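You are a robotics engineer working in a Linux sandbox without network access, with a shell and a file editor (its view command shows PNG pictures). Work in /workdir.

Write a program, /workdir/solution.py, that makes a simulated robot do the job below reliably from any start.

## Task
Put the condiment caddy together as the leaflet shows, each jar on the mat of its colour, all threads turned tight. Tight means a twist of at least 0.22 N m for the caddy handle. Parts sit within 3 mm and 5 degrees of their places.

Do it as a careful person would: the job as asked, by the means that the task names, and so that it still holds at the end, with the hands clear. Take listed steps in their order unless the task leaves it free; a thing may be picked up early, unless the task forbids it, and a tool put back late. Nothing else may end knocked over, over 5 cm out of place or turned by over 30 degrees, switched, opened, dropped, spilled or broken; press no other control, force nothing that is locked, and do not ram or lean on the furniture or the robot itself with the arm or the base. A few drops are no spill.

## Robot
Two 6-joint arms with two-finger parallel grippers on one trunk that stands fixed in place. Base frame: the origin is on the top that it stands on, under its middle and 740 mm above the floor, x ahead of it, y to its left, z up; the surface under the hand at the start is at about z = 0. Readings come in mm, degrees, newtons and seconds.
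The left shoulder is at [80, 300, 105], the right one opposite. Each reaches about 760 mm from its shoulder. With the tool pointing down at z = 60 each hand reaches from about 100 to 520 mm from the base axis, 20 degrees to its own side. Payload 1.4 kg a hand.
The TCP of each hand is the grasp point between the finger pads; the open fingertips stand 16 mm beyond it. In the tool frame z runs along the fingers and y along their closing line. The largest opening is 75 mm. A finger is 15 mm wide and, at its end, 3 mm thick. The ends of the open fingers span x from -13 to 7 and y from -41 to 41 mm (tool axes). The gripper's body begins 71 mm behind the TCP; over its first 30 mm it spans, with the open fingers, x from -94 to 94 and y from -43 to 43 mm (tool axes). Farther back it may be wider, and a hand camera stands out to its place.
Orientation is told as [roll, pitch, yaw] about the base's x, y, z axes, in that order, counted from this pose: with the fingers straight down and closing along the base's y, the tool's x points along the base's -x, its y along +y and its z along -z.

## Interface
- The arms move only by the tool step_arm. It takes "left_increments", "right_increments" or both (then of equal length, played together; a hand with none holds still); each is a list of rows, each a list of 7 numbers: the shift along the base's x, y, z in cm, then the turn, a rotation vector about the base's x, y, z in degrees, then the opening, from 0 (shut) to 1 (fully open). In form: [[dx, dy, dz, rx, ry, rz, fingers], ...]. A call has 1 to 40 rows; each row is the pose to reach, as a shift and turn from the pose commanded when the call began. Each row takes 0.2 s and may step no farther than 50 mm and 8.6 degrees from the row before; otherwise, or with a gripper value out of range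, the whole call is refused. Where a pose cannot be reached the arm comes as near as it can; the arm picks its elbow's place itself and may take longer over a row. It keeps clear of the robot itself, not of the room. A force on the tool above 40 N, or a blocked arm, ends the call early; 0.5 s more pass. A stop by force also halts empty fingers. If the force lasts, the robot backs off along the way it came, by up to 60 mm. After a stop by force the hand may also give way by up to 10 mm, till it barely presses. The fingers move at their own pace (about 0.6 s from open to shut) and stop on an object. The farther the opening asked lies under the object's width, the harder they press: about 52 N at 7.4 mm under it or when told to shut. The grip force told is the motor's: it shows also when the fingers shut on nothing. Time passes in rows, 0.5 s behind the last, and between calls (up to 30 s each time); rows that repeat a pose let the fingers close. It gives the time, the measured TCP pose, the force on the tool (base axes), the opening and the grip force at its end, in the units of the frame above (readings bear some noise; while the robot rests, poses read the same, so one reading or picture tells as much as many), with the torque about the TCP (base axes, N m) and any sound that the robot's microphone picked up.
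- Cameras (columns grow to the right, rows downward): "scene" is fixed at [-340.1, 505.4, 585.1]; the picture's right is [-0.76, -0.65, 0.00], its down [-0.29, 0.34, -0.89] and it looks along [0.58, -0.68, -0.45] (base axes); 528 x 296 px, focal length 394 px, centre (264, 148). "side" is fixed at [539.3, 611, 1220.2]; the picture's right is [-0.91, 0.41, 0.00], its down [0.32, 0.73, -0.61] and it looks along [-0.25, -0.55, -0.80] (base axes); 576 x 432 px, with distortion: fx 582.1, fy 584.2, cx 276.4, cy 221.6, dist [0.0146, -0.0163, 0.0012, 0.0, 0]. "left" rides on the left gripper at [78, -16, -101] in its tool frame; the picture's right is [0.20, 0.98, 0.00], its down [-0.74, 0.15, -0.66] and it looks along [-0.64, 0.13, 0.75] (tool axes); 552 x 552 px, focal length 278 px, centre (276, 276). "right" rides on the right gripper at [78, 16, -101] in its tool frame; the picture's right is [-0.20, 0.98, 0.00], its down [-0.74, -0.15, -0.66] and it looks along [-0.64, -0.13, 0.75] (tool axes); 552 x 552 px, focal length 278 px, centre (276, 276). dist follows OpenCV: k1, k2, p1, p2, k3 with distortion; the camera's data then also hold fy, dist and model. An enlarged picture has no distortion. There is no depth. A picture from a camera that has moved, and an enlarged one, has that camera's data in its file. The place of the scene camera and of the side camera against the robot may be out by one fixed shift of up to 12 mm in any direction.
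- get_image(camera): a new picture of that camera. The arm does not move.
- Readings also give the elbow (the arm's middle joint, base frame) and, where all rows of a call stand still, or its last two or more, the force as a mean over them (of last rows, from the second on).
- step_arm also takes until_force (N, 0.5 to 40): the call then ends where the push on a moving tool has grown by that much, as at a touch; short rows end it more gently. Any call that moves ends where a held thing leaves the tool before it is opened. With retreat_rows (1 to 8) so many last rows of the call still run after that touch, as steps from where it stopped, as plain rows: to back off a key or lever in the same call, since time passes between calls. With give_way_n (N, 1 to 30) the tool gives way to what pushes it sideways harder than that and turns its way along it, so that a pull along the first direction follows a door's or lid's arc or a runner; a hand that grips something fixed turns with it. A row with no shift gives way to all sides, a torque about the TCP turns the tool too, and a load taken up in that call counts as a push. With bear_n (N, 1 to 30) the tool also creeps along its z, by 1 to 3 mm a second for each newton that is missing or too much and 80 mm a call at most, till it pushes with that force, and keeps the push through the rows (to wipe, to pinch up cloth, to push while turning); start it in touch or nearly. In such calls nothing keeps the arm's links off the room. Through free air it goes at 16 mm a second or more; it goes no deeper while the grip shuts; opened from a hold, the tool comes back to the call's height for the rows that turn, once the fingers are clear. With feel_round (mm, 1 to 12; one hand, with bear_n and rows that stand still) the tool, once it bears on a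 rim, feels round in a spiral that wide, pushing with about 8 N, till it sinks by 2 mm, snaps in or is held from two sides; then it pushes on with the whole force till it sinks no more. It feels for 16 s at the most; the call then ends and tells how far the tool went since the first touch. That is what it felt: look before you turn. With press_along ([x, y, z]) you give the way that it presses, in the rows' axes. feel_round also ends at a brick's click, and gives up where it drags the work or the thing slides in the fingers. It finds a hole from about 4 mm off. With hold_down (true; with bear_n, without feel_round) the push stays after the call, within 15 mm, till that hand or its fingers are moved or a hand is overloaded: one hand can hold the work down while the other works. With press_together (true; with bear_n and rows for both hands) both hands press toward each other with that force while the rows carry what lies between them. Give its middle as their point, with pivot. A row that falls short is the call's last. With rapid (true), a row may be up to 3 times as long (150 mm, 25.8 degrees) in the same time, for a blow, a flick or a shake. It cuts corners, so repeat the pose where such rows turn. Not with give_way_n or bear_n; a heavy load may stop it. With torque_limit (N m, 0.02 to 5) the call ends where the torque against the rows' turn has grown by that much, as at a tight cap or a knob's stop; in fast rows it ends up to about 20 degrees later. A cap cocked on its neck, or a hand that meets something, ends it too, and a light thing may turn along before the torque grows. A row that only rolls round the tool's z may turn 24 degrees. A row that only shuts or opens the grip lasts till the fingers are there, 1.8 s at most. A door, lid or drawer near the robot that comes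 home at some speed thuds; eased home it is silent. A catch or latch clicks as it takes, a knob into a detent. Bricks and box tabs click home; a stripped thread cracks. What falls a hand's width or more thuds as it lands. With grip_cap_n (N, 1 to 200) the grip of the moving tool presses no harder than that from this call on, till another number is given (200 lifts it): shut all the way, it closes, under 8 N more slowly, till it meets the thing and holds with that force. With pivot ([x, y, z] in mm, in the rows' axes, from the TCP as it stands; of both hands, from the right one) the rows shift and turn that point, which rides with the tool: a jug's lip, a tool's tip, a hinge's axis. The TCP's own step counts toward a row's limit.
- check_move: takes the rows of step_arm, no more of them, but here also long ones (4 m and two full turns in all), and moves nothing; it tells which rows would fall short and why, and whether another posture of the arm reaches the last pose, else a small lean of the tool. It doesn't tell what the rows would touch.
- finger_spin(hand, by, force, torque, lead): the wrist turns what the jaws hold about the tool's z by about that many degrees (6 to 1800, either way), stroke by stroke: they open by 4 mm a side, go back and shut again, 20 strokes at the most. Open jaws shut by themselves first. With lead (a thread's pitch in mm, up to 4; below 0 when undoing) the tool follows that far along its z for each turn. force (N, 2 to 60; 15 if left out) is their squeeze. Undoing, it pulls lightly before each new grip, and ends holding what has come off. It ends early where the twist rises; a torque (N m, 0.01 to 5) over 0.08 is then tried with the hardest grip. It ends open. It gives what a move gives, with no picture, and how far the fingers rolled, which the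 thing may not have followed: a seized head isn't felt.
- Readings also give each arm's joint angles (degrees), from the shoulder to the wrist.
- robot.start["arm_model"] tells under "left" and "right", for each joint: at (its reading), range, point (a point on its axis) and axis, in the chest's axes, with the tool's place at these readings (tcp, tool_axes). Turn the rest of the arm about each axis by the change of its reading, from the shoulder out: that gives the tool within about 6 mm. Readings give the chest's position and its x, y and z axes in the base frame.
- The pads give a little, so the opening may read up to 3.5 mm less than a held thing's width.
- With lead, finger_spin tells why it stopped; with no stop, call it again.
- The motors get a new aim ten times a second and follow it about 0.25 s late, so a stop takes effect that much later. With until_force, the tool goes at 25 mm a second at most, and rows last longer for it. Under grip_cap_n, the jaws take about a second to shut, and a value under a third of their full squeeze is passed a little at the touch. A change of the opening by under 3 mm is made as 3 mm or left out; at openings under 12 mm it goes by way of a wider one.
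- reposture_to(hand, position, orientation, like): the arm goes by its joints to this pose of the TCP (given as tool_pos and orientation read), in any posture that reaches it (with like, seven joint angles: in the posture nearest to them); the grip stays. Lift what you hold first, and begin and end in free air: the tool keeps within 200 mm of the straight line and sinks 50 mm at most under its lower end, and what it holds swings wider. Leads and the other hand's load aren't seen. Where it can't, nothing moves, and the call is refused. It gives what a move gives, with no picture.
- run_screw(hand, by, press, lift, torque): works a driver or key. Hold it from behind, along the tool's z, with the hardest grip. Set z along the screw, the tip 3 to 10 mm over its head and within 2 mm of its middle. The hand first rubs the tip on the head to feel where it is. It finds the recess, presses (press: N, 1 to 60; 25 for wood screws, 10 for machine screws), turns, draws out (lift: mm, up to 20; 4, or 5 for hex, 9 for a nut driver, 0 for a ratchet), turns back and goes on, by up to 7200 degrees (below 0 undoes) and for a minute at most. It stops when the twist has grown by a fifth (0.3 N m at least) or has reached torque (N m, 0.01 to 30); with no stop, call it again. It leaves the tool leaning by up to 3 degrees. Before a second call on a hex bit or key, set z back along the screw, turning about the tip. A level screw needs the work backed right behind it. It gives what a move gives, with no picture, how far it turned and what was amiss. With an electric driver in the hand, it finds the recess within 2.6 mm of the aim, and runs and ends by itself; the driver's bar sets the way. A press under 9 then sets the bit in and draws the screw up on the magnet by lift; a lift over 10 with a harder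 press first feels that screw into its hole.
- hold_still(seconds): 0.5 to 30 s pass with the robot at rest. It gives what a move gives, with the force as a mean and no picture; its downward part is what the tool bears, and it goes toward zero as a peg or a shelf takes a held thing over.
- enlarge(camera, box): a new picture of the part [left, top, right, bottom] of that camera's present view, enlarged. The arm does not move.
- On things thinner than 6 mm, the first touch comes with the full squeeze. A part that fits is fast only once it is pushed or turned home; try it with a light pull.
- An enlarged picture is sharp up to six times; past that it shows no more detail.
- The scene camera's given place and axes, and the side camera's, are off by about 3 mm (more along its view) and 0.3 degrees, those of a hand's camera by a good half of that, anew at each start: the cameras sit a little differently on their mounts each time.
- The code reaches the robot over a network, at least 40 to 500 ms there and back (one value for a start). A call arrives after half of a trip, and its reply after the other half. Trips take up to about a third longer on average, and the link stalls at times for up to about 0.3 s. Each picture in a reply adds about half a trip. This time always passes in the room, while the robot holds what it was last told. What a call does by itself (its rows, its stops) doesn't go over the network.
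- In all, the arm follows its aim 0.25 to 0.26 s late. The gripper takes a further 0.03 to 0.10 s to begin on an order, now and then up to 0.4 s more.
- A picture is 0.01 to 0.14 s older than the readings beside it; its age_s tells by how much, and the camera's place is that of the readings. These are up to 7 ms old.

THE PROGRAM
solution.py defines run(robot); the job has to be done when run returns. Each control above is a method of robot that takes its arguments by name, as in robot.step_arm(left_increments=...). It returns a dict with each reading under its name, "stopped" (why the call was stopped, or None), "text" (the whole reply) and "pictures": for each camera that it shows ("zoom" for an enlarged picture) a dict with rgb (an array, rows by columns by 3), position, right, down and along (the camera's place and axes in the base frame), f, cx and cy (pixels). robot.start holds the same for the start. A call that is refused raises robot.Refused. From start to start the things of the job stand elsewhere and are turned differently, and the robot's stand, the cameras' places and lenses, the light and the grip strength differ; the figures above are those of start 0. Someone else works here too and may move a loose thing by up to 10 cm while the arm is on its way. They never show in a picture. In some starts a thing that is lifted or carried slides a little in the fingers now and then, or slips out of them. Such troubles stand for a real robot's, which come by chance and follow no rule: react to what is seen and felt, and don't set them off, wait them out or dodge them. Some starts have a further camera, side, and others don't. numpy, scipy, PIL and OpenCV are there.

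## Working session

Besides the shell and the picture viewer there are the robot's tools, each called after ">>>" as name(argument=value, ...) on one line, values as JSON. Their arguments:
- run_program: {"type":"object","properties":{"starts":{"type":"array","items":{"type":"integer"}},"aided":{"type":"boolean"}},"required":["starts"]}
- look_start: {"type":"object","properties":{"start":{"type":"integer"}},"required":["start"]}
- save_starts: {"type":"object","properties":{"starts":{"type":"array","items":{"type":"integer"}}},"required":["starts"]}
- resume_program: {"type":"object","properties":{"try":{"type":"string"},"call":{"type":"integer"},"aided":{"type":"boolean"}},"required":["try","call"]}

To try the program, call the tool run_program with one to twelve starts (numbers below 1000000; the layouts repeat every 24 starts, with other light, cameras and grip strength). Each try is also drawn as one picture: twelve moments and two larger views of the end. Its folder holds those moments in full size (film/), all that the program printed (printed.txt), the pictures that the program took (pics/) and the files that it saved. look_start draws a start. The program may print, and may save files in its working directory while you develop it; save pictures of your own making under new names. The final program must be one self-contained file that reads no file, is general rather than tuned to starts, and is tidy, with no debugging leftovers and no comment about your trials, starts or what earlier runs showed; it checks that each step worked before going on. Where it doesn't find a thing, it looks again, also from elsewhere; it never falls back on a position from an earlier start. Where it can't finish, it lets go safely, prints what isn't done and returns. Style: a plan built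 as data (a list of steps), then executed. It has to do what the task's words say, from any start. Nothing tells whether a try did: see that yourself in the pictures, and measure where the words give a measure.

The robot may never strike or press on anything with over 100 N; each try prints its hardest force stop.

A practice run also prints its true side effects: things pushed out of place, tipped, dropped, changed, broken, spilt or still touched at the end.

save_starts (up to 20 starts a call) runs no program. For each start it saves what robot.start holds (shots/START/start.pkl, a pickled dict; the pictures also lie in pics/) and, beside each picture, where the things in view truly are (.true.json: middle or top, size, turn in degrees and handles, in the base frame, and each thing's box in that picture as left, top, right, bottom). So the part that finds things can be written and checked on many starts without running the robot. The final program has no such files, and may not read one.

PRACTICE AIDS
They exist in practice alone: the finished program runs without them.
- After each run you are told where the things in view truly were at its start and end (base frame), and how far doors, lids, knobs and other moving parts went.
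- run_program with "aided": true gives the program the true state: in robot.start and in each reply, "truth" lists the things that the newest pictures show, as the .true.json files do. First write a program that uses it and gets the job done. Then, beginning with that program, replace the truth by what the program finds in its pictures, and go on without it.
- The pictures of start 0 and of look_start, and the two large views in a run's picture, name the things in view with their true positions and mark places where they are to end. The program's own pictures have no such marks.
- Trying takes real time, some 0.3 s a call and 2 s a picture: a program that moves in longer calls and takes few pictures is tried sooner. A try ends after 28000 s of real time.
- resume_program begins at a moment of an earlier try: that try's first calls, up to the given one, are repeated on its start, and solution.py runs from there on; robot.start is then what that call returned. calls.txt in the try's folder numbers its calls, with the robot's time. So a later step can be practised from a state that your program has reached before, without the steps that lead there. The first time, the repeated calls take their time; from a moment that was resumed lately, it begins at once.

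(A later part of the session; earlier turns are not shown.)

```bash
cd /workdir && cat src/g_bench.py
```

```text
# ---------------------------------------------------------------- knowing where everything is

SURVEY = [(-65, 1), (-30, 1), (5, 1), (40, 1), (75, 1), (60, -1), (25, -1), (-10, -1), (-45, -1), (-75, -1)]
SURVEY_SHIFTS = (0, -12, 12)
CAMERA, SIGHT = np.array([78, 0, -101]), np.array([-0.35, 0, 0.93])
ALL_ROUND = [(245, 0, 12), (240, 60, 8), (230, 105, 0), (280, 0, 30), (240, -60, 8), (230, -105, 0)]
CLOSE = [(240, 70, 5), (240, 0, 10), (240, -70, 5)]
WIDE = [(330, 95, 5), (330, 0, 0), (330, -95, 5), (330, -95, -20)]
STOCK = {LEAFLET: 1, PLATE: 1, RACK: 1, SPOON: 4, HANDLE: 1, LID: 4, **dict.fromkeys(JARS.values(), 1), PILLAR: 4}
POSSIBLE, HINTED, CERTAIN = 0.25, 0.8, 0.65
STEADY = np.array([0.1, 0.6, 0.1, 0.7, 0.08, 3])
SLID = np.array([0.1, 0.6, 3, 0.7, 0.08, 3])
SWUNG = np.array([0.8, 0.6, 3, 0.7, 3, 3])


def parked(arm):
    return np.array([85.0 * arm.side, 25, 45, 84, 0, 0])


class Bench:
    """The two arms and the things on the table.  `caddy` lists the base and the parts that are on it."""

    def __init__(self, robot):
        self.arms = [Arm(robot, name) for name in SIDES]
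        self.things = []
        self.caddy = []
        self.survey_shifts = itertools.cycle(SURVEY_SHIFTS)

    def other(self, arm):
        return self.arms[1 - self.arms.index(arm)]

    def others(self, thing):
        return [each for each in self.things if each is not thing]

    def loose(self):
        held = [arm.load for arm in self.arms]
        return [thing for thing in self.things if thing not in self.caddy + held and thing.kind is not LEAFLET]

    def missing(self, kind):
        return STOCK[kind] - sum(thing.kind is kind for thing in self.things)

    def space(self, arm):
        return Space(arm, self.others(arm.load), self.other(arm), self.other(arm).q)

    def go(self, arm, posture):
        if posture is None:
            raise Trouble(f"the {arm.name} arm cannot reach its goal")
        arm.sweep(route(self.space(arm), posture), 30 if arm.load else 45)
        if math.dist(arm.tool[:3, 3], arm.tool_at(posture)[:3, 3]) > 25:
            raise Trouble(f"the {arm.name} arm has been held back")

    def park(self, arm):
        if np.abs(arm.q - parked(arm)).max() > 3:
            self.go(arm, parked(arm))

    # ------------------------------------------------------------ taking pictures

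    def survey(self):
        """Pictures of the whole table from high above it, each time from slightly different places."""
        views, shift_by = [], next(self.survey_shifts)
        for arm in self.arms:
            self.park(self.other(arm))
            arm.opening = 0
            postures = [np.array([swing + shift_by, 5, 75, 84, 25 * way, -100.0 * way]) * [arm.side, 1, 1, 1, arm.side, arm.side]
                        for swing, way in SURVEY]
            self.go(arm, postures[0])
            views.append(arm.look())
            for posture in postures[1:]:
                arm.sweep([posture], 45)
                views.append(arm.look())
        return views

    def glances(self, place, stances, arm=None):
        """Pictures of a place at some ranges, yaws and tilts; more slanted or a little beyond it where need be."""
        arm = arm or self.arms[int(place[1] < 0)]
        self.park(self.other(arm))
        arm.opening = 0
        space, views = self.space(arm), []
        outward = standing(*place, heading(place - arm_root(arm.side)))
        for span, yaw, tilt in stances:
            tool = tool_pose(0 * Z, yaw, tilt) @ shift(-CAMERA - span * SIGHT)
            for beyond, slant in itertools.product((0, 50, 100, 150), range(0, 46, 5)):
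                posture = arm.solve(outward @ shift(beyond * X) @ turn(Y, -slant) @ tool, 2)
                if posture is not None and space.clearance(posture, 0)[0] > 20:
                    self.go(arm, posture)
                    views.append(arm.look())
                    break
        return views

    # ------------------------------------------------------------ finding things

    def get_bearings(self):
        """Find the base, calibrate both arms on it and take stock."""
        for arm in self.arms:
            arm.opening = 0
            arm.rise(120)
            arm.sweep([parked(arm)])
        views, records = [], []
        for _ in SURVEY_SHIFTS:
            views = self.survey()
            records += [base_record(view, found) for view in views for found in [base_in(view)] if found]
            if len(records) >= 2:
                break
        else:
            raise Trouble("the base is nowhere to be seen")
        base = Thing(BASE, calibrate(self.arms, records))
        self.things, self.caddy = [base], [base]
        self.take_stock(views, [LEAFLET, PLATE, RACK, SPOON])
        for arm in self.arms[::-1]:
            close = self.glances(carried(base.pose, BASE_TOP * Z), ALL_ROUND, arm)
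            records += [base_record(view, found) for view in close for found in [base_in(view, base.pose)] if found]
            views += close
        base.pose = calibrate(self.arms, records)
        self.take_stock(views)
        if any(map(self.missing, STOCK)):
            self.take_stock(self.survey())

    def shown(self, views, thing):
        """How well the pictures show a thing near its pose, which they correct; None if it is out of their sight."""
        others = self.others(thing)
        chosen = best_views(views, thing, others, 3)
        if not chosen:
            return None
        result = fit(chosen, thing, others, leeway(thing))
        quality = max(fit([view], Thing(thing.kind, result.pose), others, np.minimum(leeway(thing), 2), (3, 2)).quality
                      for view in chosen)
        if quality > thing.kind.faint:
            self.move(thing, result.pose)
        return quality

    def confirmed(self, thing):
        return (self.shown(self.glances(thing.pose, CLOSE), thing) or 0) > thing.kind.faint + 0.12

    def guesses(self, views, kind, hints):
        """Likely poses of a missing thing: on the table, in the rack and, if there are hints, there and on the caddy."""
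        count, top = self.missing(kind) + 3, self.guide(self.caddy[0])
        found = [guess for level in kind.rests for guess in sightings(views, kind, level, self.things, count)]
        found += [(HINTED, rack.pose @ hole) for rack in self.things if rack.kind is RACK and kind is SPOON
                  for hole in RACK_HOLES]
        if any(hint.kind is kind for hint in hints):
            found += [(HINTED, hint.pose) for hint in hints]
            floor = top.pose[2, 3] + min(top.kind.rests)
            uncovered = [thing for thing in self.things if thing not in (top, self.caddy[0])]
            found += [(likeness, pose) for level in kind.rests
                      for likeness, pose in sightings(views, kind, level, uncovered, count + 3, floor)
                      if np.abs((inverse(top.pose) @ pose)[:2, 3]).max() < 125]
        return found

    def take_stock(self, views, kinds=STOCK, hints=()):
        """Forget the things that have gone from their places, and look for those that are missing."""
        for view in views:
            view.camera = view.camera_with(view.arm.errors)
        for thing in self.loose():
            quality = self.shown(views, thing)
            if quality is not None and quality < POSSIBLE:
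                self.things.remove(thing)
        for kind in filter(self.missing, kinds):
            for mark, thing in candidates(views, kind, self.things, self.guesses(views, kind, hints), bool(hints)):
                if self.missing(kind) and mark > POSSIBLE and not overlapping(thing, self.things):
                    self.things.append(thing)
                    if (hints or mark < CERTAIN) and kind is not LEAFLET and not self.confirmed(thing):
                        self.things.remove(thing)

    def find_caddy(self, views):
        """Make sure of the caddy's place, and follow it if it has been pushed away."""
        top = self.guide(self.caddy[0])
        if (self.shown(views, top) or 0) > top.kind.faint + 0.12:
            return
        others = [thing for thing in self.things if thing not in self.caddy]
        guesses = sightings(views, top.kind, min(top.kind.rests), others, 3, top.pose[2, 3])
        before = top.pose
        for _, found in candidates(views, top.kind, others, guesses):
            turn_by = wrapped(heading(found.pose[:3, 0]) - heading(before[:3, 0]), top.kind.spin)
            self.move(top, standing(*found.pose[:3, 3], heading(before[:3, 0]) + turn_by))
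            if self.confirmed(top):
                return
        self.move(top, before)

    def search(self, doubted, goal):
        """Find some things anew: round where they were and where they were to go, and then on the whole table."""
        hints, places = [*doubted, goal], []
        for hint in hints:
            if all(apart(hint.pose, place) > 120 for place in places):
                places.append(hint.pose)
        views = [view for place in places for view in self.glances(place, WIDE)]
        self.find_caddy(views)
        self.things = [thing for thing in self.things if thing not in doubted]
        self.take_stock(views, hints=hints)
        if any(map(self.missing, STOCK)):
            self.take_stock(self.survey(), hints=hints)

    # ------------------------------------------------------------ keeping track of them

    def guide(self, support):
        """The part by which a support is best seen: the ring plate, once that covers the base."""
        return next((thing for thing in self.caddy if thing.kind is PLATE and support in self.caddy), support)

    def move(self, thing, pose):
        """Note a new pose of a thing.  The caddy moves as a whole, and the rack with its spoons."""
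        group = self.caddy if thing in self.caddy else [thing]
        if thing.kind is RACK:
            group += [spoon for spoon in filter(in_hole, self.loose()) if apart(spoon.pose, thing.pose) < 105]
        change = pose @ inverse(thing.pose)
        for each in group:
            each.pose = change @ each.pose

    def refresh(self, view, thing, span=10):
        """Correct a thing's pose by a picture."""
        spans = dict.fromkeys(("roll", "pitch") if in_hole(thing) else ("x", "y"), range(-span, span + 1))
        result = refit(view, thing, self.others(thing), leeway(thing), shift(thing.pose[:3, 3]), [spans])
        if result.quality < thing.kind.faint:
            raise Trouble(f"the {thing.kind.name} is not where it should be")
        self.move(thing, result.pose)

    def locate(self, view, thing, span=10):
        """Correct a loose thing's pose; first that of the rack, if it stands in it."""
        for rack in self.things:
            if rack.kind is RACK and in_hole(thing) and apart(thing.pose, rack.pose) < 105:
                self.refresh(view, rack)
        self.refresh(view, thing, span)

    def refresh_hold(self, view, jolted):
        """See whether the thing in the hand has slid, or swung if it is heavy or has been jolted."""
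        arm = view.arm
        if arm.width < EMPTY:
            raise Trouble(f"the {arm.load.kind.name} has slipped out of the hand")
        tool = arm.tool
        frame = standing(*tool[:3, 3], heading(tool[:3, 1]) - 90)
        swings = np.arange(-15, 15.1, 1.5)
        spread, scans = SLID, [dict(z=range(-27, 8))]
        if jolted or arm.load.kind in (PLATE, HANDLE):
            spread, scans = SWUNG, [dict(z=range(-27, 8), pitch=swings)]
        if arm.load.kind is PLATE:
            scans.insert(0, dict(z=range(-12, 4, 3), pitch=swings[7:14], yaw=swings))
        others = self.others(arm.load)
        steady = fit([view], arm.load, others, STEADY, (3, 2), frame)
        moved = refit(view, arm.load, others, spread, frame, scans)
        result = moved if moved.quality > steady.quality + 0.08 else steady
        if result.quality > POSSIBLE:
            arm.hold, arm.load.pose = inverse(tool) @ result.pose, result.pose
```

```bash
cd /workdir && cat src/h_job.py
```

```text
# ---------------------------------------------------------------- the work

ANY_TILT = (0, 10, 20, 30, 40, 50)
EASY, DETOUR = 7.0, 3.0
PRESS, TOO_DEEP = 3.0, 9.0
TRIES = 10
TIGHTENING, THREAD = 0.55, 4.5
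WOBBLES = [(0, 0, 0), (-2.5, 0, 1.5), (2.5, 0, -1.5), (-5, 0, 0), (5, 0, 0), (0, 2.5, 0), (0, -2.5, 0)]


@dataclass
class Step:
    """Put a part on its seat on the base.  Going in, it passes rims at these heights above the seat."""
    text: str
    kind: Kind
    seat: np.ndarray
    rims: tuple
    tilts: tuple = ANY_TILT
    then: object = None


class Crank:
    """A hand's strokes round the upright axis of a seat.  Angles count from where the hand was at first."""

    def __init__(self, space, seat):
        self.arm = arm = space.arm
        self.origin, self.centre = arm.tool, seat.pose[:3, 3]
        self.opening = arm.width + SPARE_OPENING + 5
        self.low, self.high = free_arc(space, self.origin, self.centre, self.opening)

    @property
    def angle(self):
        return wrapped(heading(self.arm.tool[:3, 1]) - heading(self.origin[:3, 1]))

    def tool_at(self, angle, height):
        return swung(raised(self.origin, height - self.origin[2, 3]), self.centre, angle)

    def swing(self, angle, height=None, **options):
        height = self.arm.tool[2, 3] if height is None else height
        poses = [self.tool_at(each, height) for each in np.linspace(self.angle, angle, 9)[1:]]
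        return self.arm.sweep(self.arm.through(poses), **options)

    def regrip(self, angle, lower=0.0):
        """Let go, swing to an angle and take hold again."""
        arm, height = self.arm, self.origin[2, 3] - lower
        thing, arm.load = arm.load, None
        arm.grip(self.opening)
        self.swing(angle, height)
        arm.settle(self.tool_at(angle, height), 2.0)
        arm.grip(0)
        arm.load, arm.hold = thing, inverse(arm.tool) @ thing.pose


class Job(Bench):

    def __init__(self, robot):
        super().__init__(robot)
        self.carry = None

    # ------------------------------------------------------------ choosing

    def easiest(self, things, seat, tilts, bound=math.inf, stand_in=None):
        """The easiest way to bring one of some things to a seat."""
        best = Carry(math.inf)
        for thing, arm in itertools.product(things, self.arms):
            space = Space(arm, self.others(stand_in or thing), self.other(arm), parked(self.other(arm)))
            carry = best_carry(space, thing, seat, tilts, min(bound, best.cost))
            best = carry if carry.cost < best.cost else best
        return best

    def clearings(self, thing, radius, near):
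        """Free places on the table, the handiest first."""
        obstacles = Obstacles(self.others(thing) + BODY)
        rated, chosen = [], []
        for place in [tuple(near), *itertools.product(range(150, 421, 30), range(-360, 361, 30))]:
            room = obstacles.distance(np.array([(*place, 5.0), (*place, 60)]), radius + 90) - radius
            if room > 20:
                rated.append((math.dist(place, near) + 6000 / room, place))
        for _, place in sorted(rated):
            if len(chosen) < 8 and all(math.dist(place, each) > 80 for each in chosen):
                chosen.append(place)
        return chosen

    def spots(self, thing, near):
        """Free seats where a thing can stand for a while."""
        if thing.kind is not SPOON:
            return [Seat(None, shift(x, y, 0)) for x, y in self.clearings(thing, 135 if thing.kind is PLATE else 25, near)]
        others = self.others(thing)
        seats = [Seat(rack, hole, (RACK_TOP - hole[2, 3],)) for rack in others if rack.kind is RACK for hole in RACK_HOLES]
        return [seat for seat in seats if all(apart(seat.pose, other.pose) > 15 for other in filter(in_hole, others))]

    def rearranging(self, thing):
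        """A carry that lays a thing down where there is room to stand it up; a lid so that it tips back on its plug."""
        best = Carry(math.inf)
        slope = 55 if thing.kind is LID else 90
        level = Thing(thing.kind, turn(unit(np.cross(Z, thing.pose[:3, 2])), slope - lean(thing.pose)) @ thing.pose)
        centred = shift(*-level.middle()[:2], -level.underside()) @ level.pose
        for (x, y), yaw in itertools.product(self.clearings(thing, 60, (300, thing.pose[1, 3] / 2))[:3], range(0, 360, 45)):
            seat = Seat(None, standing(x, y, 0, yaw) @ centred, spin=thing.kind.spin)
            carry = self.easiest([thing], seat, ANY_TILT, best.cost)
            best = carry if carry.arm else best
        return best

    def choose(self, step, seat):
        """The next carry for a step: to the seat itself, or to a spot from where that is easier."""
        things = [thing for thing in self.loose() if thing.kind is step.kind]
        if not things:
            raise Trouble(f"no {step.kind.name} is seen")
        things = [thing for thing in things if thing.underside() > 10 and apart(thing.pose, seat.support.pose) < 150] or things
        best = self.easiest([thing for thing in things if thing.upright() or step.tilts is ANY_TILT], seat, step.tilts)
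        bound = best.cost - DETOUR
        for thing in things if best.cost > EASY else []:
            for spot in self.spots(thing, (thing.pose[:2, 3] + seat.pose[:2, 3]) / 2):
                carry = self.easiest([thing], spot, ANY_TILT, bound)
                if carry.arm:
                    onward = self.easiest([Thing(step.kind, carry.seat.pose)], seat, step.tilts, bound - carry.cost, thing)
                    if onward.arm:
                        best, bound = carry, carry.cost + onward.cost
        for thing in things:
            if not best.arm and not thing.upright():
                best = self.rearranging(thing)
        if not best.arm:
            raise Trouble(f"no hand can bring a {step.kind.name} to its place")
        return best

    # ------------------------------------------------------------ handling

    def take(self, carry):
        arm, thing = carry.arm, carry.thing
        thing.pose = carry.take

        def grasp(height=0.0):
            return raised(thing.pose @ inverse(carry.hold), height)

        self.park(self.other(arm))
        arm.opening = carry.width + SPARE_OPENING
        self.go(arm, arm.solve_leaning(grasp(TAKE_RISE + 30)))
        self.locate(arm.look(), thing)
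        arm.glide([grasp(TAKE_RISE + 15), grasp(TAKE_RISE)])
        if arm.lower(grasp()) > SHORT + 1:
            raise Trouble(f"the fingers do not get round the {thing.kind.name}")
        with contextlib.suppress(Trouble):
            self.locate(arm.look(), thing, 4)
        arm.settle(grasp(), 1.5)
        arm.grip(0)
        if abs(arm.width + 1 - carry.width) > 4:
            arm.grip(carry.width + SPARE_OPENING)
            raise Trouble(f"the grip on the {thing.kind.name} failed")
        arm.load, arm.hold = thing, inverse(arm.tool) @ thing.pose
        arm.hold[1, 3] -= carried(arm.hold, inverse(arm.hold)[2, 3] * Z)[1]

    def lift(self, arm):
        width = arm.width
        arm.slide(raised(arm.tool, TAKE_RISE), 8)
        self.refresh_hold(arm.look(), not arm.load.upright())
        if arm.width < width - 5:
            raise Trouble(f"the {arm.load.kind.name} has slid out of its grip")

    def aim(self, arm, seat, jolted=False):
        view = arm.look()
        self.refresh_hold(view, jolted)
        if seat.support:
            self.refresh(view, self.guide(seat.support))

    def put(self, arm, seat):
        """Bring the thing in the hand down on a seat.  Where it lands on a rim, try again a little to the side."""
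        thing, rim, wobble = arm.load, seat.rims[0], WOBBLES[0]

        def goal(height):
            tool = raised(seat.pose @ inverse(arm.hold), height)
            aside = turn(Z, heading(tool[:3, 1]) - 90)[:3, :2] @ wobble[:2]
            return stepped(tool, np.r_[aside, 0, 0, wobble[2]])

        self.go(arm, arm.solve_leaning(goal(rim + 24)))
        self.aim(arm, seat)
        for wobble in WOBBLES:
            arm.slide(goal(rim + 8), 6)
            arm.settle(goal(rim + 8), 2.5)
            self.aim(arm, seat, any(wobble) and thing.kind is not SPOON)
            arm.slide(goal(rim + 3), 6)
            arm.settle(goal(rim + 3), 1.0)
            stages = [each - 6 for each in seat.rims if 12 < each <= rim] + [0]
            if all(-TOO_DEEP < arm.lower(goal(stage), PRESS) < SHORT for stage in stages) or not seat.support:
                return
            height = thing.pose[2, 3] - seat.pose[2, 3]
            rim = min((each for each in seat.rims if each > height - 8), default=seat.rims[0])
        raise Trouble(f"the {thing.kind.name} does not go in")

    def let_go(self, arm, thing, seat):
        arm.load = None
        thing.pose = seat.pose @ turn(Z, heading((inverse(seat.pose) @ thing.pose)[:, 0]))
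        arm.grip(arm.width + 1 + SPARE_OPENING)
        arm.rise(60)

    def check(self, arm, thing, seat):
        """See that a thing has stayed where it was put."""
        view = arm.look()
        if seat.support and thing.kind is not PLATE:
            self.refresh(view, self.guide(seat.support))
        self.refresh(view, thing, 4)
        if seat.support and not seat.bears(thing):
            raise Trouble(f"the {thing.kind.name} is off its seat")

    def empty(self, arm):
        """Get clear of whatever the hand has met, and set down what it still holds: upright, or else as it hangs."""
        thing = arm.load
        if thing and arm.width > EMPTY and arm.held_down():
            arm.load = None
            arm.grip(arm.width + 1 + SPARE_OPENING)
        arm.rise(40)
        if arm.load and arm.width < EMPTY:
            self.things.remove(thing)
            arm.load = None
        if not arm.load:
            return
        space, here = self.space(arm), thing.pose[:2, 3]
        seats = self.spots(thing, here) + [Seat(None, shift(*(place - here), -thing.underside()) @ thing.pose)
                                           for place in self.clearings(thing, 60, here)]
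        for seat in seats:
            cost, seat = best_seating(space, arm.hold, arm.width + 1, seat)
            if cost < math.inf:
                self.put(arm, seat)
                return self.let_go(arm, thing, seat)
        raise Trouble(f"there is no room to set the {thing.kind.name} down")

    # ------------------------------------------------------------ turning a part on its seat

    def twist(self, arm, seat):
        """Turn a spoon until it faces the same way as the base; its bowl can be gripped anew every quarter turn."""
        spoon, crank = arm.load, Crank(self.space(arm), seat)

        def amiss():
            return wrapped(heading(seat.support.pose[:3, 0]) - heading(spoon.pose[:3, 0]))

        for _ in range(5):
            if crank.low <= crank.angle + amiss() <= crank.high or crank.high - crank.low < 90:
                break
            way = math.copysign(1, amiss())
            crank.swing(crank.high if way > 0 else crank.low)
            crank.regrip(crank.angle - 90 * way)
        for _ in range(2):
            if abs(amiss()) > 1.5:
                crank.swing(np.clip(crank.angle + amiss(), crank.low, crank.high))

    def screw(self, arm, seat):
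        """Start the handle's thread, try it with a pull, and turn it until two strokes in a row end at the torque."""
        crank = Crank(self.space(arm), seat)
        if crank.high - crank.low < 40:
            raise Trouble("the hand has no room to turn the handle")
        for _ in range(3):
            arm.slide(crank.tool_at(crank.angle, crank.origin[2, 3] - 5), 3)
            crank.swing(crank.low)
            if arm.held_down():
                break
            crank.swing(crank.high)
        else:
            raise Trouble("the handle's thread does not catch")
        stops = 0
        for _ in range(7 * 360 // (crank.high - crank.low)):
            crank.regrip(crank.high, 3)
            if arm.width < HANDLE.width - 6:
                raise Trouble("the grip on the handle failed")
            stops = stops + 1 if crank.swing(crank.low, torque_limit=TIGHTENING) else 0
            if stops == 2:
                seat.local = raised(seat.local, -THREAD)
                return
        raise Trouble("the handle does not get tight")

    # ------------------------------------------------------------ one step of the plan

    def attempt(self, step, seat):
        """Carry a part to its seat or nearer to it.  Returns whether the step is done."""
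        self.carry = None
        self.carry = carry = self.choose(step, seat)
        arm, thing, reached = carry.arm, carry.thing, carry.seat
        home = reached.support is seat.support
        self.take(carry)
        if not reached.bears(thing):
            self.lift(arm)
            self.put(arm, reached)
        if home and step.then:
            step.then(self, arm, reached)
        self.let_go(arm, thing, reached)
        self.check(arm, thing, reached)
        if home:
            self.caddy.append(thing)
        return home

    def recover(self, step, seat):
        """After a failed attempt: mark the poses that were tried, empty the hand and find out how things stand."""
        carry, doubted = self.carry, [thing for thing in self.loose() if thing.kind is step.kind]
        if carry:
            carry.arm.failures += [pose @ inverse(carry.hold) for pose in (carry.take, carry.seat.pose)]
            self.empty(carry.arm)
            doubted = [carry.thing]
        self.search(doubted, Thing(step.kind, seat.pose))

    def do(self, step):
        seat = Seat(self.caddy[0], step.seat, step.rims, ROUND if step.then else step.kind.spin, bool(step.then))
        for arm in self.arms:
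            arm.failures = []
        troubled = False
        for _ in range(TRIES):
            try:
                if troubled:
                    self.recover(step, seat)
                troubled = False
                if self.attempt(step, seat):
                    return
            except Trouble as trouble:
                print(f"{step.text}: {trouble}; looking again")
                troubled = True
        raise Trouble(f"{step.text} has been tried too often")

    def withdraw(self):
        """Set down whatever is still held, and bring both hands clear."""
        for arm in self.arms:
            for _ in range(3):
                with contextlib.suppress(Trouble):
                    if arm.load:
                        self.empty(arm)
                    self.park(arm)


PLAN = [
    *[Step(f"pillar {n}", PILLAR, shift(x, y, BASE_TOP - 9), (9,)) for n, (x, y) in enumerate(SIDE_SOCKETS, 1)],
    Step("ring plate", PLATE, shift(0, 0, PLATE_SEAT), (ROD_TOP - PLATE_SEAT, 9)),
    *[Step(f"{name} jar", JARS[name], shift(x, y, BASE_TOP), (33,)) for name, ((x, y), _) in MATS.items()],
    *[Step(f"lid on the {name} jar", LID, shift(x, y, BASE_TOP + 63.5), (6.5,)) for name, ((x, y), _) in MATS.items()],
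    *[Step(f"spoon {n}", SPOON, shift(x, y, BASE_TOP - 10), (43, 10), then=Job.twist)
      for n, (x, y) in enumerate(CORNER_SOCKETS, 1)],
    Step("handle", HANDLE, shift(0, 0, ROD_TOP - 8.5), (8.5,), (30,), Job.screw),
]


def run(robot):
    job, left = Job(robot), list(PLAN)
    try:
        job.get_bearings()
        while left:
            job.do(left[0])
            left.pop(0)
        print("The caddy is put together.")
    except Trouble as trouble:
        print(f"Giving up: {trouble}.  Not done: " + ", ".join(step.text for step in left))
    job.withdraw()
```

```bash
cd /workdir && cat src/d_arm.py src/f_planning.py
```

```text
# ---------------------------------------------------------------- one arm with its camera

FRICTION_LAG = np.array([0.2, 0.2, 0.26, 0.26, 0.14, 0.14])
GENTLE, BEARING = 12.0, 5.0
SHORT, STICKING = 3.5, 8.0
EMPTY = 2.5


class Arm:
    """Poses that go in and out are true ones; joints are as the motors read them."""

    def __init__(self, robot, name):
        self.robot, self.name, self.side = robot, name, SIDES[name]
        self.errors = ERROR_MEAN.copy()
        self.drag = np.zeros(6)
        self.load = None
        self.hold = np.eye(4)
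        self.failures = []
        self.read(robot.start)
        self.opening = self.width

    def read(self, reply):
        roll, pitch, yaw = reply[self.name + "_orientation"]
        self.reading = (shift(reply[self.name + "_tool_pos"]) @ turn(Z, yaw) @ turn(Y, pitch) @ turn(X, roll)
                        @ FINGERS_DOWN)
        q = backward(self.side, self.reading)
        self.q = self.q if q is None else q
        self.width = reply[self.name + "_grip_width"]
        self.force = np.array(reply[self.name + "_contact_force"])
        self.torque = np.array(reply[self.name + "_wrist_torque"])
        if self.load:
            self.load.pose = self.tool @ self.hold

    def tool_at(self, q):
        return true_tool(self.side, self.errors, q)

    @property
    def tool(self):
        return self.tool_at(self.q)

    def solve(self, T, margin=1.0):
        """Joints that bring the tool to a pose, or None if they are not within their ranges."""
        q = backward(self.side, inverse(foot_error(self.side, self.errors)) @ T)
        if q is None:
            return None
        q = q - joint_errors(self.errors, q)
        return q if slack(q) > margin else None

    def solve_leaning(self, T, most=30, margin=2.0):
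        """Like solve, but the fingers may lean away from the arm's foot, which lets the hand go higher."""
        away = heading(T[:3, 3] - T[:3, :3] @ WRIST_TO_TCP - arm_root(self.side))
        leaning = np.r_[0, 0, 0, -turn(Z, away)[:3, 1]]
        for extra in range(0, most + 1, 2):
            q = self.solve(stepped(T, extra * leaning), margin)
            if q is not None:
                return q
        return None

    def play(self, joints, openings=None, **options):
        """Run through postures, one a row.  Returns whether a stop that was asked for has ended that early."""
        openings = [self.opening] * len(joints) if openings is None else openings
        origin, drag, aims = self.reading, self.drag, []
        for before, q in zip([self.q, *joints], joints):
            drag = np.clip(drag + 0.7 * (q - before), -FRICTION_LAG, FRICTION_LAG)
            aims.append(q + drag - self.drag)
        self.drag = drag
        for first in range(0, len(joints), 40):
            poses = [forward(self.side, q) for q in aims[first:first + 40]]
            rows = [[*(step_between(origin, T) * [0.1, 0.1, 0.1, 1, 1, 1]).tolist(), float(opening) / FULL_OPENING]
                    for T, opening in zip(poses, openings[first:])]
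            try:
                reply = self.robot.step_arm(**{self.name + "_increments": rows}, **options)
            except self.robot.Refused as refusal:
                raise Trouble(f"the {self.name} arm refused a move: {refusal}")
            self.read(reply)
            self.opening = rows[-1][6] * FULL_OPENING
            if reply["stopped"] and options:
                return True
            if reply["stopped"]:
                raise Trouble(f"the {self.name} arm was stopped: {reply['stopped']}")
            origin = poses[-1]
        return False

    def sweep(self, postures, pace=40.0, **options):
        """Go through postures, easing in and out, at up to pace mm a row."""
        way = np.array([self.q, *postures])
        fine = np.concatenate([way[:1]] + [np.linspace(a, b, 9)[1:] for a, b in zip(way, way[1:])])
        poses = [forward(self.side, q) for q in fine]
        steps = np.array([step_between(A, B) for A, B in zip(poses, poses[1:])])
        rows = np.maximum(np.linalg.norm(steps[:, :3], axis=1) / pace, np.linalg.norm(steps[:, 3:], axis=1) / 7.5)
        rows = np.r_[0, np.cumsum(rows + 1e-6)]
        k = np.arange(1, math.ceil(rows[-1]) + 3)
        marks = np.cumsum(np.minimum(np.minimum(k, k[::-1]), 3))
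        marks = marks * rows[-1] / marks[-1]
        return self.play(np.array([np.interp(marks, rows, joint) for joint in fine.T]).T, **options)

    def through(self, poses):
        """The postures for some poses, leaning a little where there is no other way."""
        postures = [self.solve_leaning(T, 8, 0.3) for T in poses]
        if any(q is None for q in postures):
            raise Trouble(f"the {self.name} arm cannot reach a pose on its way")
        return postures

    def slide(self, goal, pace=12.0, **options):
        return self.sweep(self.through(line(self.tool, goal, 4)), pace, **options)

    def held_down(self):
        """Try the thing in the hand with a light pull."""
        height = self.tool[2, 3]
        self.slide(raised(self.tool, 12), 4)
        return self.tool[2, 3] < height + 3

    def glide(self, poses):
        """Go through those of some poses that can be reached, leaning where need be."""
        postures = [q for q in map(self.solve_leaning, poses) if q is not None]
        if postures:
            self.sweep(postures, 15)

    def rise(self, height):
        self.glide([raised(self.tool, part) for part in np.linspace(0, height, 5)[1:]])

    def lower(self, goal, press=0.0):
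        """Go down to a pose, and aim `press` below it.  Returns how far short of the pose the tool stays."""
        for _ in range(2):
            touched = self.slide(raised(goal, -press), 5, until_force=GENTLE)
            short = self.tool[2, 3] - goal[2, 3]
            if touched or self.force[2] > BEARING or not SHORT < short < STICKING:
                break
        return short

    def settle(self, goal, within=0.7):
        """Correct what the joints' friction leaves over."""
        for _ in range(4):
            if np.linalg.norm(step_between(self.tool, goal)[:3] * [1, 1, 0.4]) < within:
                return
            self.play(self.through([goal]) * 2)

    def grip(self, opening):
        self.play([self.q] * 2, [min(opening, FULL_OPENING)] * 2)
        self.drag = self.drag / 2

    def look(self):
        return View(self, self.robot.get_image(camera=self.name)["pictures"][self.name])


# ---------------------------------------------------------------- keeping clear

FAR = 30.0
TIGHT = 1.0
ABOVE_PARTS = 85.0
LINK = 35.0
KEEP_OUT = 72.0


@functools.lru_cache(None)
def skin(solid):
    """Points spread over a piece's surface."""
    spacing = 5 if solid.radius < 30 else 10
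    points = [solid.corners]
    for a, b, c in solid.corners[ConvexHull(solid.corners).simplices]:
        count = int(max(np.linalg.norm([b - a, c - a, c - b], axis=1)) / spacing * 1.5) + 1
        shares = np.array([(i, j) for i in range(count + 1) for j in range(count + 1 - i)]) / count
        points.append(a + shares @ [b - a, c - a])
    points = np.concatenate(points)
    return points[np.unique((points / spacing).round(), axis=0, return_index=True)[1]]


@functools.lru_cache(None)
def skin_of(solids):
    return np.concatenate([skin(solid) for solid in solids if not solid.flat])


def links(arm, q):
    """The shoulder, the elbow and the two wrist joints."""
    angles = np.radians([90, q[1], q[1] + q[2] - ELBOW_ZERO, q[1] + q[2] + q[3]])
    steps = np.c_[np.sin(angles), 0 * angles, np.cos(angles)] * [[SHOULDER_OUT], [UPPER_ARM], [FOREARM], [WRIST]]
    return carried(shift(arm_root(arm.side)) @ turn(Z, q[0]), np.cumsum(steps, axis=0))


def distance_to_line(points, start, end):
    share = np.clip((points - start) @ (end - start) / np.sum(np.square(end - start)), 0, 1)
    return np.linalg.norm(points - start - np.outer(share, end - start), axis=1).min()


class Obstacles:

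    def __init__(self, things, pieces=()):
        pieces = [*pieces, *(piece for thing in things for piece in thing.pieces() if not piece[1].flat)]
        self.pieces = [(inverse(pose), solid) for pose, solid in pieces]
        self.middles = np.array([carried(pose, solid.middle) for pose, solid in pieces])
        self.radii = np.array([solid.radius for _, solid in pieces])

    def distance(self, points, limit=FAR):
        """How near the points come to any of them; the limit at most."""
        middle = (points.min(0) + points.max(0)) / 2
        reach = np.linalg.norm(points - middle, axis=1).max()
        for k in np.flatnonzero(np.linalg.norm(self.middles - middle, axis=1) < self.radii + reach + limit):
            into, solid = self.pieces[k]
            local = carried(into, points)
            near = np.all(np.abs(local - solid.middle) < solid.half + max(limit, 0), axis=1)
            if near.any():
                limit = min(limit, solid.distance(local[near]).min())
        return limit


class Space:
    """The room that an arm has among some things, with the other arm in a posture."""

    def __init__(self, arm, things, other, posture):
        joints = links(other, posture)
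        pieces = [(np.eye(4), capsule(a, b, 48)) for a, b in zip(joints, joints[1:])]
        pieces += [(other.tool_at(posture), solid) for solid in hand_solids(FULL_OPENING, other.side)]
        self.arm = arm
        self.for_hand = Obstacles(things + BODY, pieces)
        self.for_links = Obstacles([thing for thing in things + BODY if thing is not FEET[arm.side]], pieces)

    def clearance(self, q, opening, load=None, hold=None):
        """The narrowest gap that the arm leaves in a posture, and the height of its lowest point."""
        tool = self.arm.tool_at(q)
        solids = hand_solids(round(opening), self.arm.side)
        fingers, body = carried(tool, skin_of(solids[:-3])), carried(tool, skin_of(solids[-3:]))
        joints = links(self.arm, q)
        bones = np.concatenate([np.linspace(a, b, 8)[2:] for a, b in zip(joints, joints[1:])])
        gap = min(self.for_hand.distance(fingers), self.for_hand.distance(body, FAR + 3) - 3,
                  self.for_links.distance(bones, FAR + LINK) - LINK, distance_to_line(body, *joints[:2]) - LINK - 5)
        lowest = min(fingers[:, 2].min(), body[:, 2].min() - 3)
        if load:
            points = carried(tool @ hold, skin_of(tuple(load.solids)))
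            gap, lowest = min(gap, self.for_hand.distance(points)), min(lowest, points[:, 2].min())
        return gap, lowest

    def trespass(self, q, opening):
        """How far the hand comes into the zones round the arms' mounting plates, where the robot may hold it back."""
        hand = carried(self.arm.tool_at(q), skin_of(hand_solids(round(opening), self.arm.side)))
        middles = [arm_root(side) * (1, 1, 0) for side in SIDES.values()]
        return max(KEEP_OUT - min(distance_to_line(hand, middle - 75 * Y, middle + 75 * Y) for middle in middles), 0)


# ---------------------------------------------------------------- ways through the air

def polar(arm, T):
    """A tool pose as its bearing and distance from the arm's foot, its height, its yaw from that bearing, tilt and roll."""
    offset = T[:3, 3] - arm_root(arm.side)
    yaw, roll = heading(T[:3, 1]) - 90, math.degrees(math.asin(T[2, 1]))
    ahead, _, up = T[:3, 2] @ (turn(Z, yaw) @ turn(X, roll))[:3, :3]
    return np.array([heading(offset), math.hypot(*offset[:2]), T[2, 3], wrapped(yaw - heading(offset)),
                     heading((-up, ahead)), roll])


def from_polar(arm, bearing, distance, height, yaw, tilt, roll=0.0):
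    x, y, _ = arm_root(arm.side) + distance * turn(Z, bearing)[:3, 0]
    return standing(x, y, height, bearing + yaw) @ turn(X, roll) @ turn(Y, -tilt) @ FINGERS_DOWN


def ways(arm, goal, drawn_in, most_lean):
    """Lists of postures that lead to a goal posture: up, across (drawn in to a distance, if given) and down again."""
    @functools.lru_cache(None)
    def posture(*place):
        return arm.solve_leaning(from_polar(arm, *place), most_lean)

    def lifted(place, height):
        while height > place[2] and posture(*place[:2], height, *place[3:]) is None:
            height -= 10
        return *place[:2], max(height, place[2]), *place[3:]

    ends = [tuple(polar(arm, T)) for T in (arm.tool, arm.tool_at(goal))]
    tried = set()
    for height in (0, 130, 170, 210, 250, 290):
        vias = [lifted((end[0], drawn_in, 0, 0, end[4], 0), max(height, 130)) for end in ends] if drawn_in else []
        corners = (ends[0], lifted(ends[0], height), *vias, lifted(ends[1], height), ends[1])
        if corners not in tried:
            tried.add(corners)
            places = [place for a, b in zip(corners, corners[1:])
                      for place in np.linspace(a, b, math.ceil(np.abs(np.subtract(b, a) / [5, 25, 20, 10, 10, 10]).max()) + 1)[1:]]
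            postures = [posture(*place) for place in places[:-1]]
            if all(q is not None for q in postures):
                yield postures + [goal]


def route(space, goal):
    """The way to a posture that is shortest for the room that it leaves."""
    arm = space.arm
    load = arm.load and arm.load.kind
    gap_at = functools.partial(space.clearance, opening=max(arm.opening, arm.width), load=load, hold=arm.hold)
    at_ends = min(gap_at(arm.q)[0], gap_at(goal)[0])
    best, best_cost, best_gap = None, math.inf, -math.inf
    for drawn_in in (None, 330, 240, 170, 120):
        if best_gap > min(15.0, at_ends - 1):
            break
        for postures in ways(arm, goal, drawn_in, 10 if load in JARS.values() else 30):
            cost, narrowest = 0.0, FAR
            for before, q in zip([arm.q] + postures, postures):
                gap, lowest = gap_at(q)
                move = step_between(forward(arm.side, before), forward(arm.side, q))
                exposed = np.linalg.norm(move[:2]) + np.linalg.norm(move[3:]) * 2
                risk = 150 / max(gap, 1) - 150 / FAR + 0.06 * max(ABOVE_PARTS - lowest, 0)
                cost += abs(move[2]) * (0.6 + 0.1 * risk) + exposed * (1 + risk)
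                narrowest = min(narrowest, gap)
                if gap < min(4.0, at_ends - 0.5) or lowest < TIGHT or np.abs(q - before).max() > 45 or cost > best_cost:
                    break
            else:
                best, best_cost, best_gap = postures, cost, narrowest
    if best is None:
        raise Trouble(f"the {arm.name} arm finds no clear way")
    return best


# ---------------------------------------------------------------- choosing a grasp

SPARE_OPENING = 13.0
TAKE_RISE = 28.0
CRAMPED = 12.0


@dataclass
class Seat:
    """A place for a thing, given on a support (None: on the table).  Going in, it passes rims at these heights."""
    support: Thing
    local: np.ndarray
    rims: tuple = (0,)
    spin: int = ROUND
    cranked: bool = False

    @property
    def pose(self):
        return self.support.pose @ self.local if self.support else self.local

    def bears(self, thing):
        x, y, z = (inverse(self.pose) @ thing.pose)[:3, 3]
        return self.support is not None and math.hypot(x, y) < 4 and -7 < z < 3 and lean(thing.pose) < 6

    def turned(self):
        return [replace(self, local=self.local @ T) for T in turned(360, self.spin)]


@dataclass
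class Carry:
    """An arm's way to bring a thing, which lies at `take`, to a seat.  `hold` is its pose in the tool's frame."""
    cost: float
    arm: Arm = None
    thing: Thing = None
    hold: np.ndarray = None
    width: float = None
    take: np.ndarray = None
    seat: Seat = None


def gripping(height, yaw, tilt):
    """How the tool grips an upright thing at the origin, with its fingertips down at a height."""
    tool = tool_pose(height * Z, yaw, tilt) @ shift(0, 0, -8)
    return raised(tool, height - carried(tool, [(7, 0, 16), (-5, 0, 16)])[:, 2].min())


def grasps(thing, tilts, waists):
    """The ways to hold a thing, each with the width that is gripped and the poses that the thing can be said to have."""
    kind, pose = thing.kind, thing.pose
    if thing.upright():
        for tilt, yaw in itertools.product(tilts, kind.faces):
            yield inverse(gripping(kind.grip, yaw, tilt)), kind.width, [pose @ T for T in turned(360, kind.spin)]
        return
    floor = thing.underside() + 1.5 if thing.underside() > 10 else 0.0
    ends = [pose] + [pose @ shift(0, 0, 44) @ turn(X, 180)] * (kind is PILLAR)
    for pose, (height, width), roll in itertools.product(ends, waists, (0,) if kind is SPOON else (0, 12, -12, 22, -22)):
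        point = carried(pose, height * Z)
        dip = ((width + SPARE_OPENING) / 2 + 3) * math.sin(math.radians(abs(roll)))
        depth = min(point[2] - floor - 2 - dip, 13)
        for tilt, yaw in itertools.product(range(-35, 56, 5), (0, 180)) if depth > 2.5 else []:
            tool = shift(point) @ gripping(-depth, heading(pose[:3, 2]) + yaw, tilt)
            tool = shift(point) @ turn(pose[:3, 2], roll) @ shift(-point) @ tool
            yield inverse(tool) @ pose, width, [pose]


def awkwardness(space, tool, rise):
    """The cost of coming down on a tool pose from `rise` higher, obstacles aside, and the postures that it takes."""
    arm = space.arm
    postures = []
    for solve, height in ((arm.solve, 0), (arm.solve, rise), (arm.solve_leaning, rise + 30)):
        postures.append(solve(raised(tool, height)))
        if postures[-1] is None:
            return math.inf, []
    yaw, tilt, roll = np.abs(polar(arm, tool)[3:])
    margin = min(map(slack, postures[:2]))
    failed = sum(np.linalg.norm(step_between(tool, each)) < 25 for each in arm.failures)
    stretch = max(60 - postures[0][2], 0) / 8
    return yaw / 60 + (tilt / 25) ** 2 + roll / 12 + stretch + max(5 - margin, 0) + 3 * failed, postures


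def best_stance(space, tools, opening, rise, bound=math.inf):
    """The cost and the number of the easiest of some tool poses; the cost is infinite if none stays under a bound."""
    best = (math.inf, 0)
    for (cost, postures), number in sorted(zip((awkwardness(space, tool, rise) for tool in tools), itertools.count()),
                                           key=lambda entry: entry[0][0]):
        if cost >= bound:
            break
        gaps, heights = zip(*(space.clearance(q, opening) for q in postures))
        if min(gaps + heights) >= TIGHT:
            cost += 20 / min(gaps) - 20 / FAR + space.trespass(postures[0], opening) / 2
            if cost < bound:
                bound, best = cost, (cost, number)
    return best


def free_arc(space, tool, centre, opening):
    """From which angle to which the tool can swing round an upright axis."""
    def free(angle):
        q = space.arm.solve(swung(tool, centre, angle), 3)
        return q is not None and space.clearance(q, opening)[0] > 3

    return [[0, *itertools.takewhile(free, range(step, 25 * step, step))][-1] for step in (-5, 5)]


def best_seating(space, hold, width, seat, bound=math.inf):
    """The cost of putting a held thing on a seat, and that seat turned the easiest way."""
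    seats, opening = seat.turned(), width + SPARE_OPENING
    tools = [each.pose @ inverse(hold) for each in seats]
    cost, number = best_stance(space, tools, opening, seat.rims[0] + 8, bound)
    if seat.cranked and cost < bound:
        low, high = free_arc(space, tools[number], seat.pose[:3, 3], opening)
        cost += CRAMPED * (high - low < 90 and not low <= wrapped(-number * seat.spin) <= high)
    return cost, seats[number]


def best_carry(space, thing, seat, tilts, bound=math.inf):
    """An arm's easiest way to bring a thing to a seat; its cost is infinite if none stays under a bound."""
    best = Carry(math.inf)
    waists = thing.kind.waists if lean(seat.pose) > 45 else thing.kind.waists[:1]
    for hold, width, poses in grasps(thing, tilts, waists):
        cost, number = best_stance(space, [pose @ inverse(hold) for pose in poses], width + SPARE_OPENING, TAKE_RISE, bound)
        if cost < bound and Obstacles([Thing(thing.kind, hold)]).distance(skin_of(hand_solids(width + 6, 0)), 1) > 0:
            more, turned_seat = best_seating(space, hold, width, seat, bound - cost)
            if cost + more < bound:
                bound = cost + more
                best = Carry(bound, space.arm, thing, hold, width, poses[number], turned_seat)
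    return best
```

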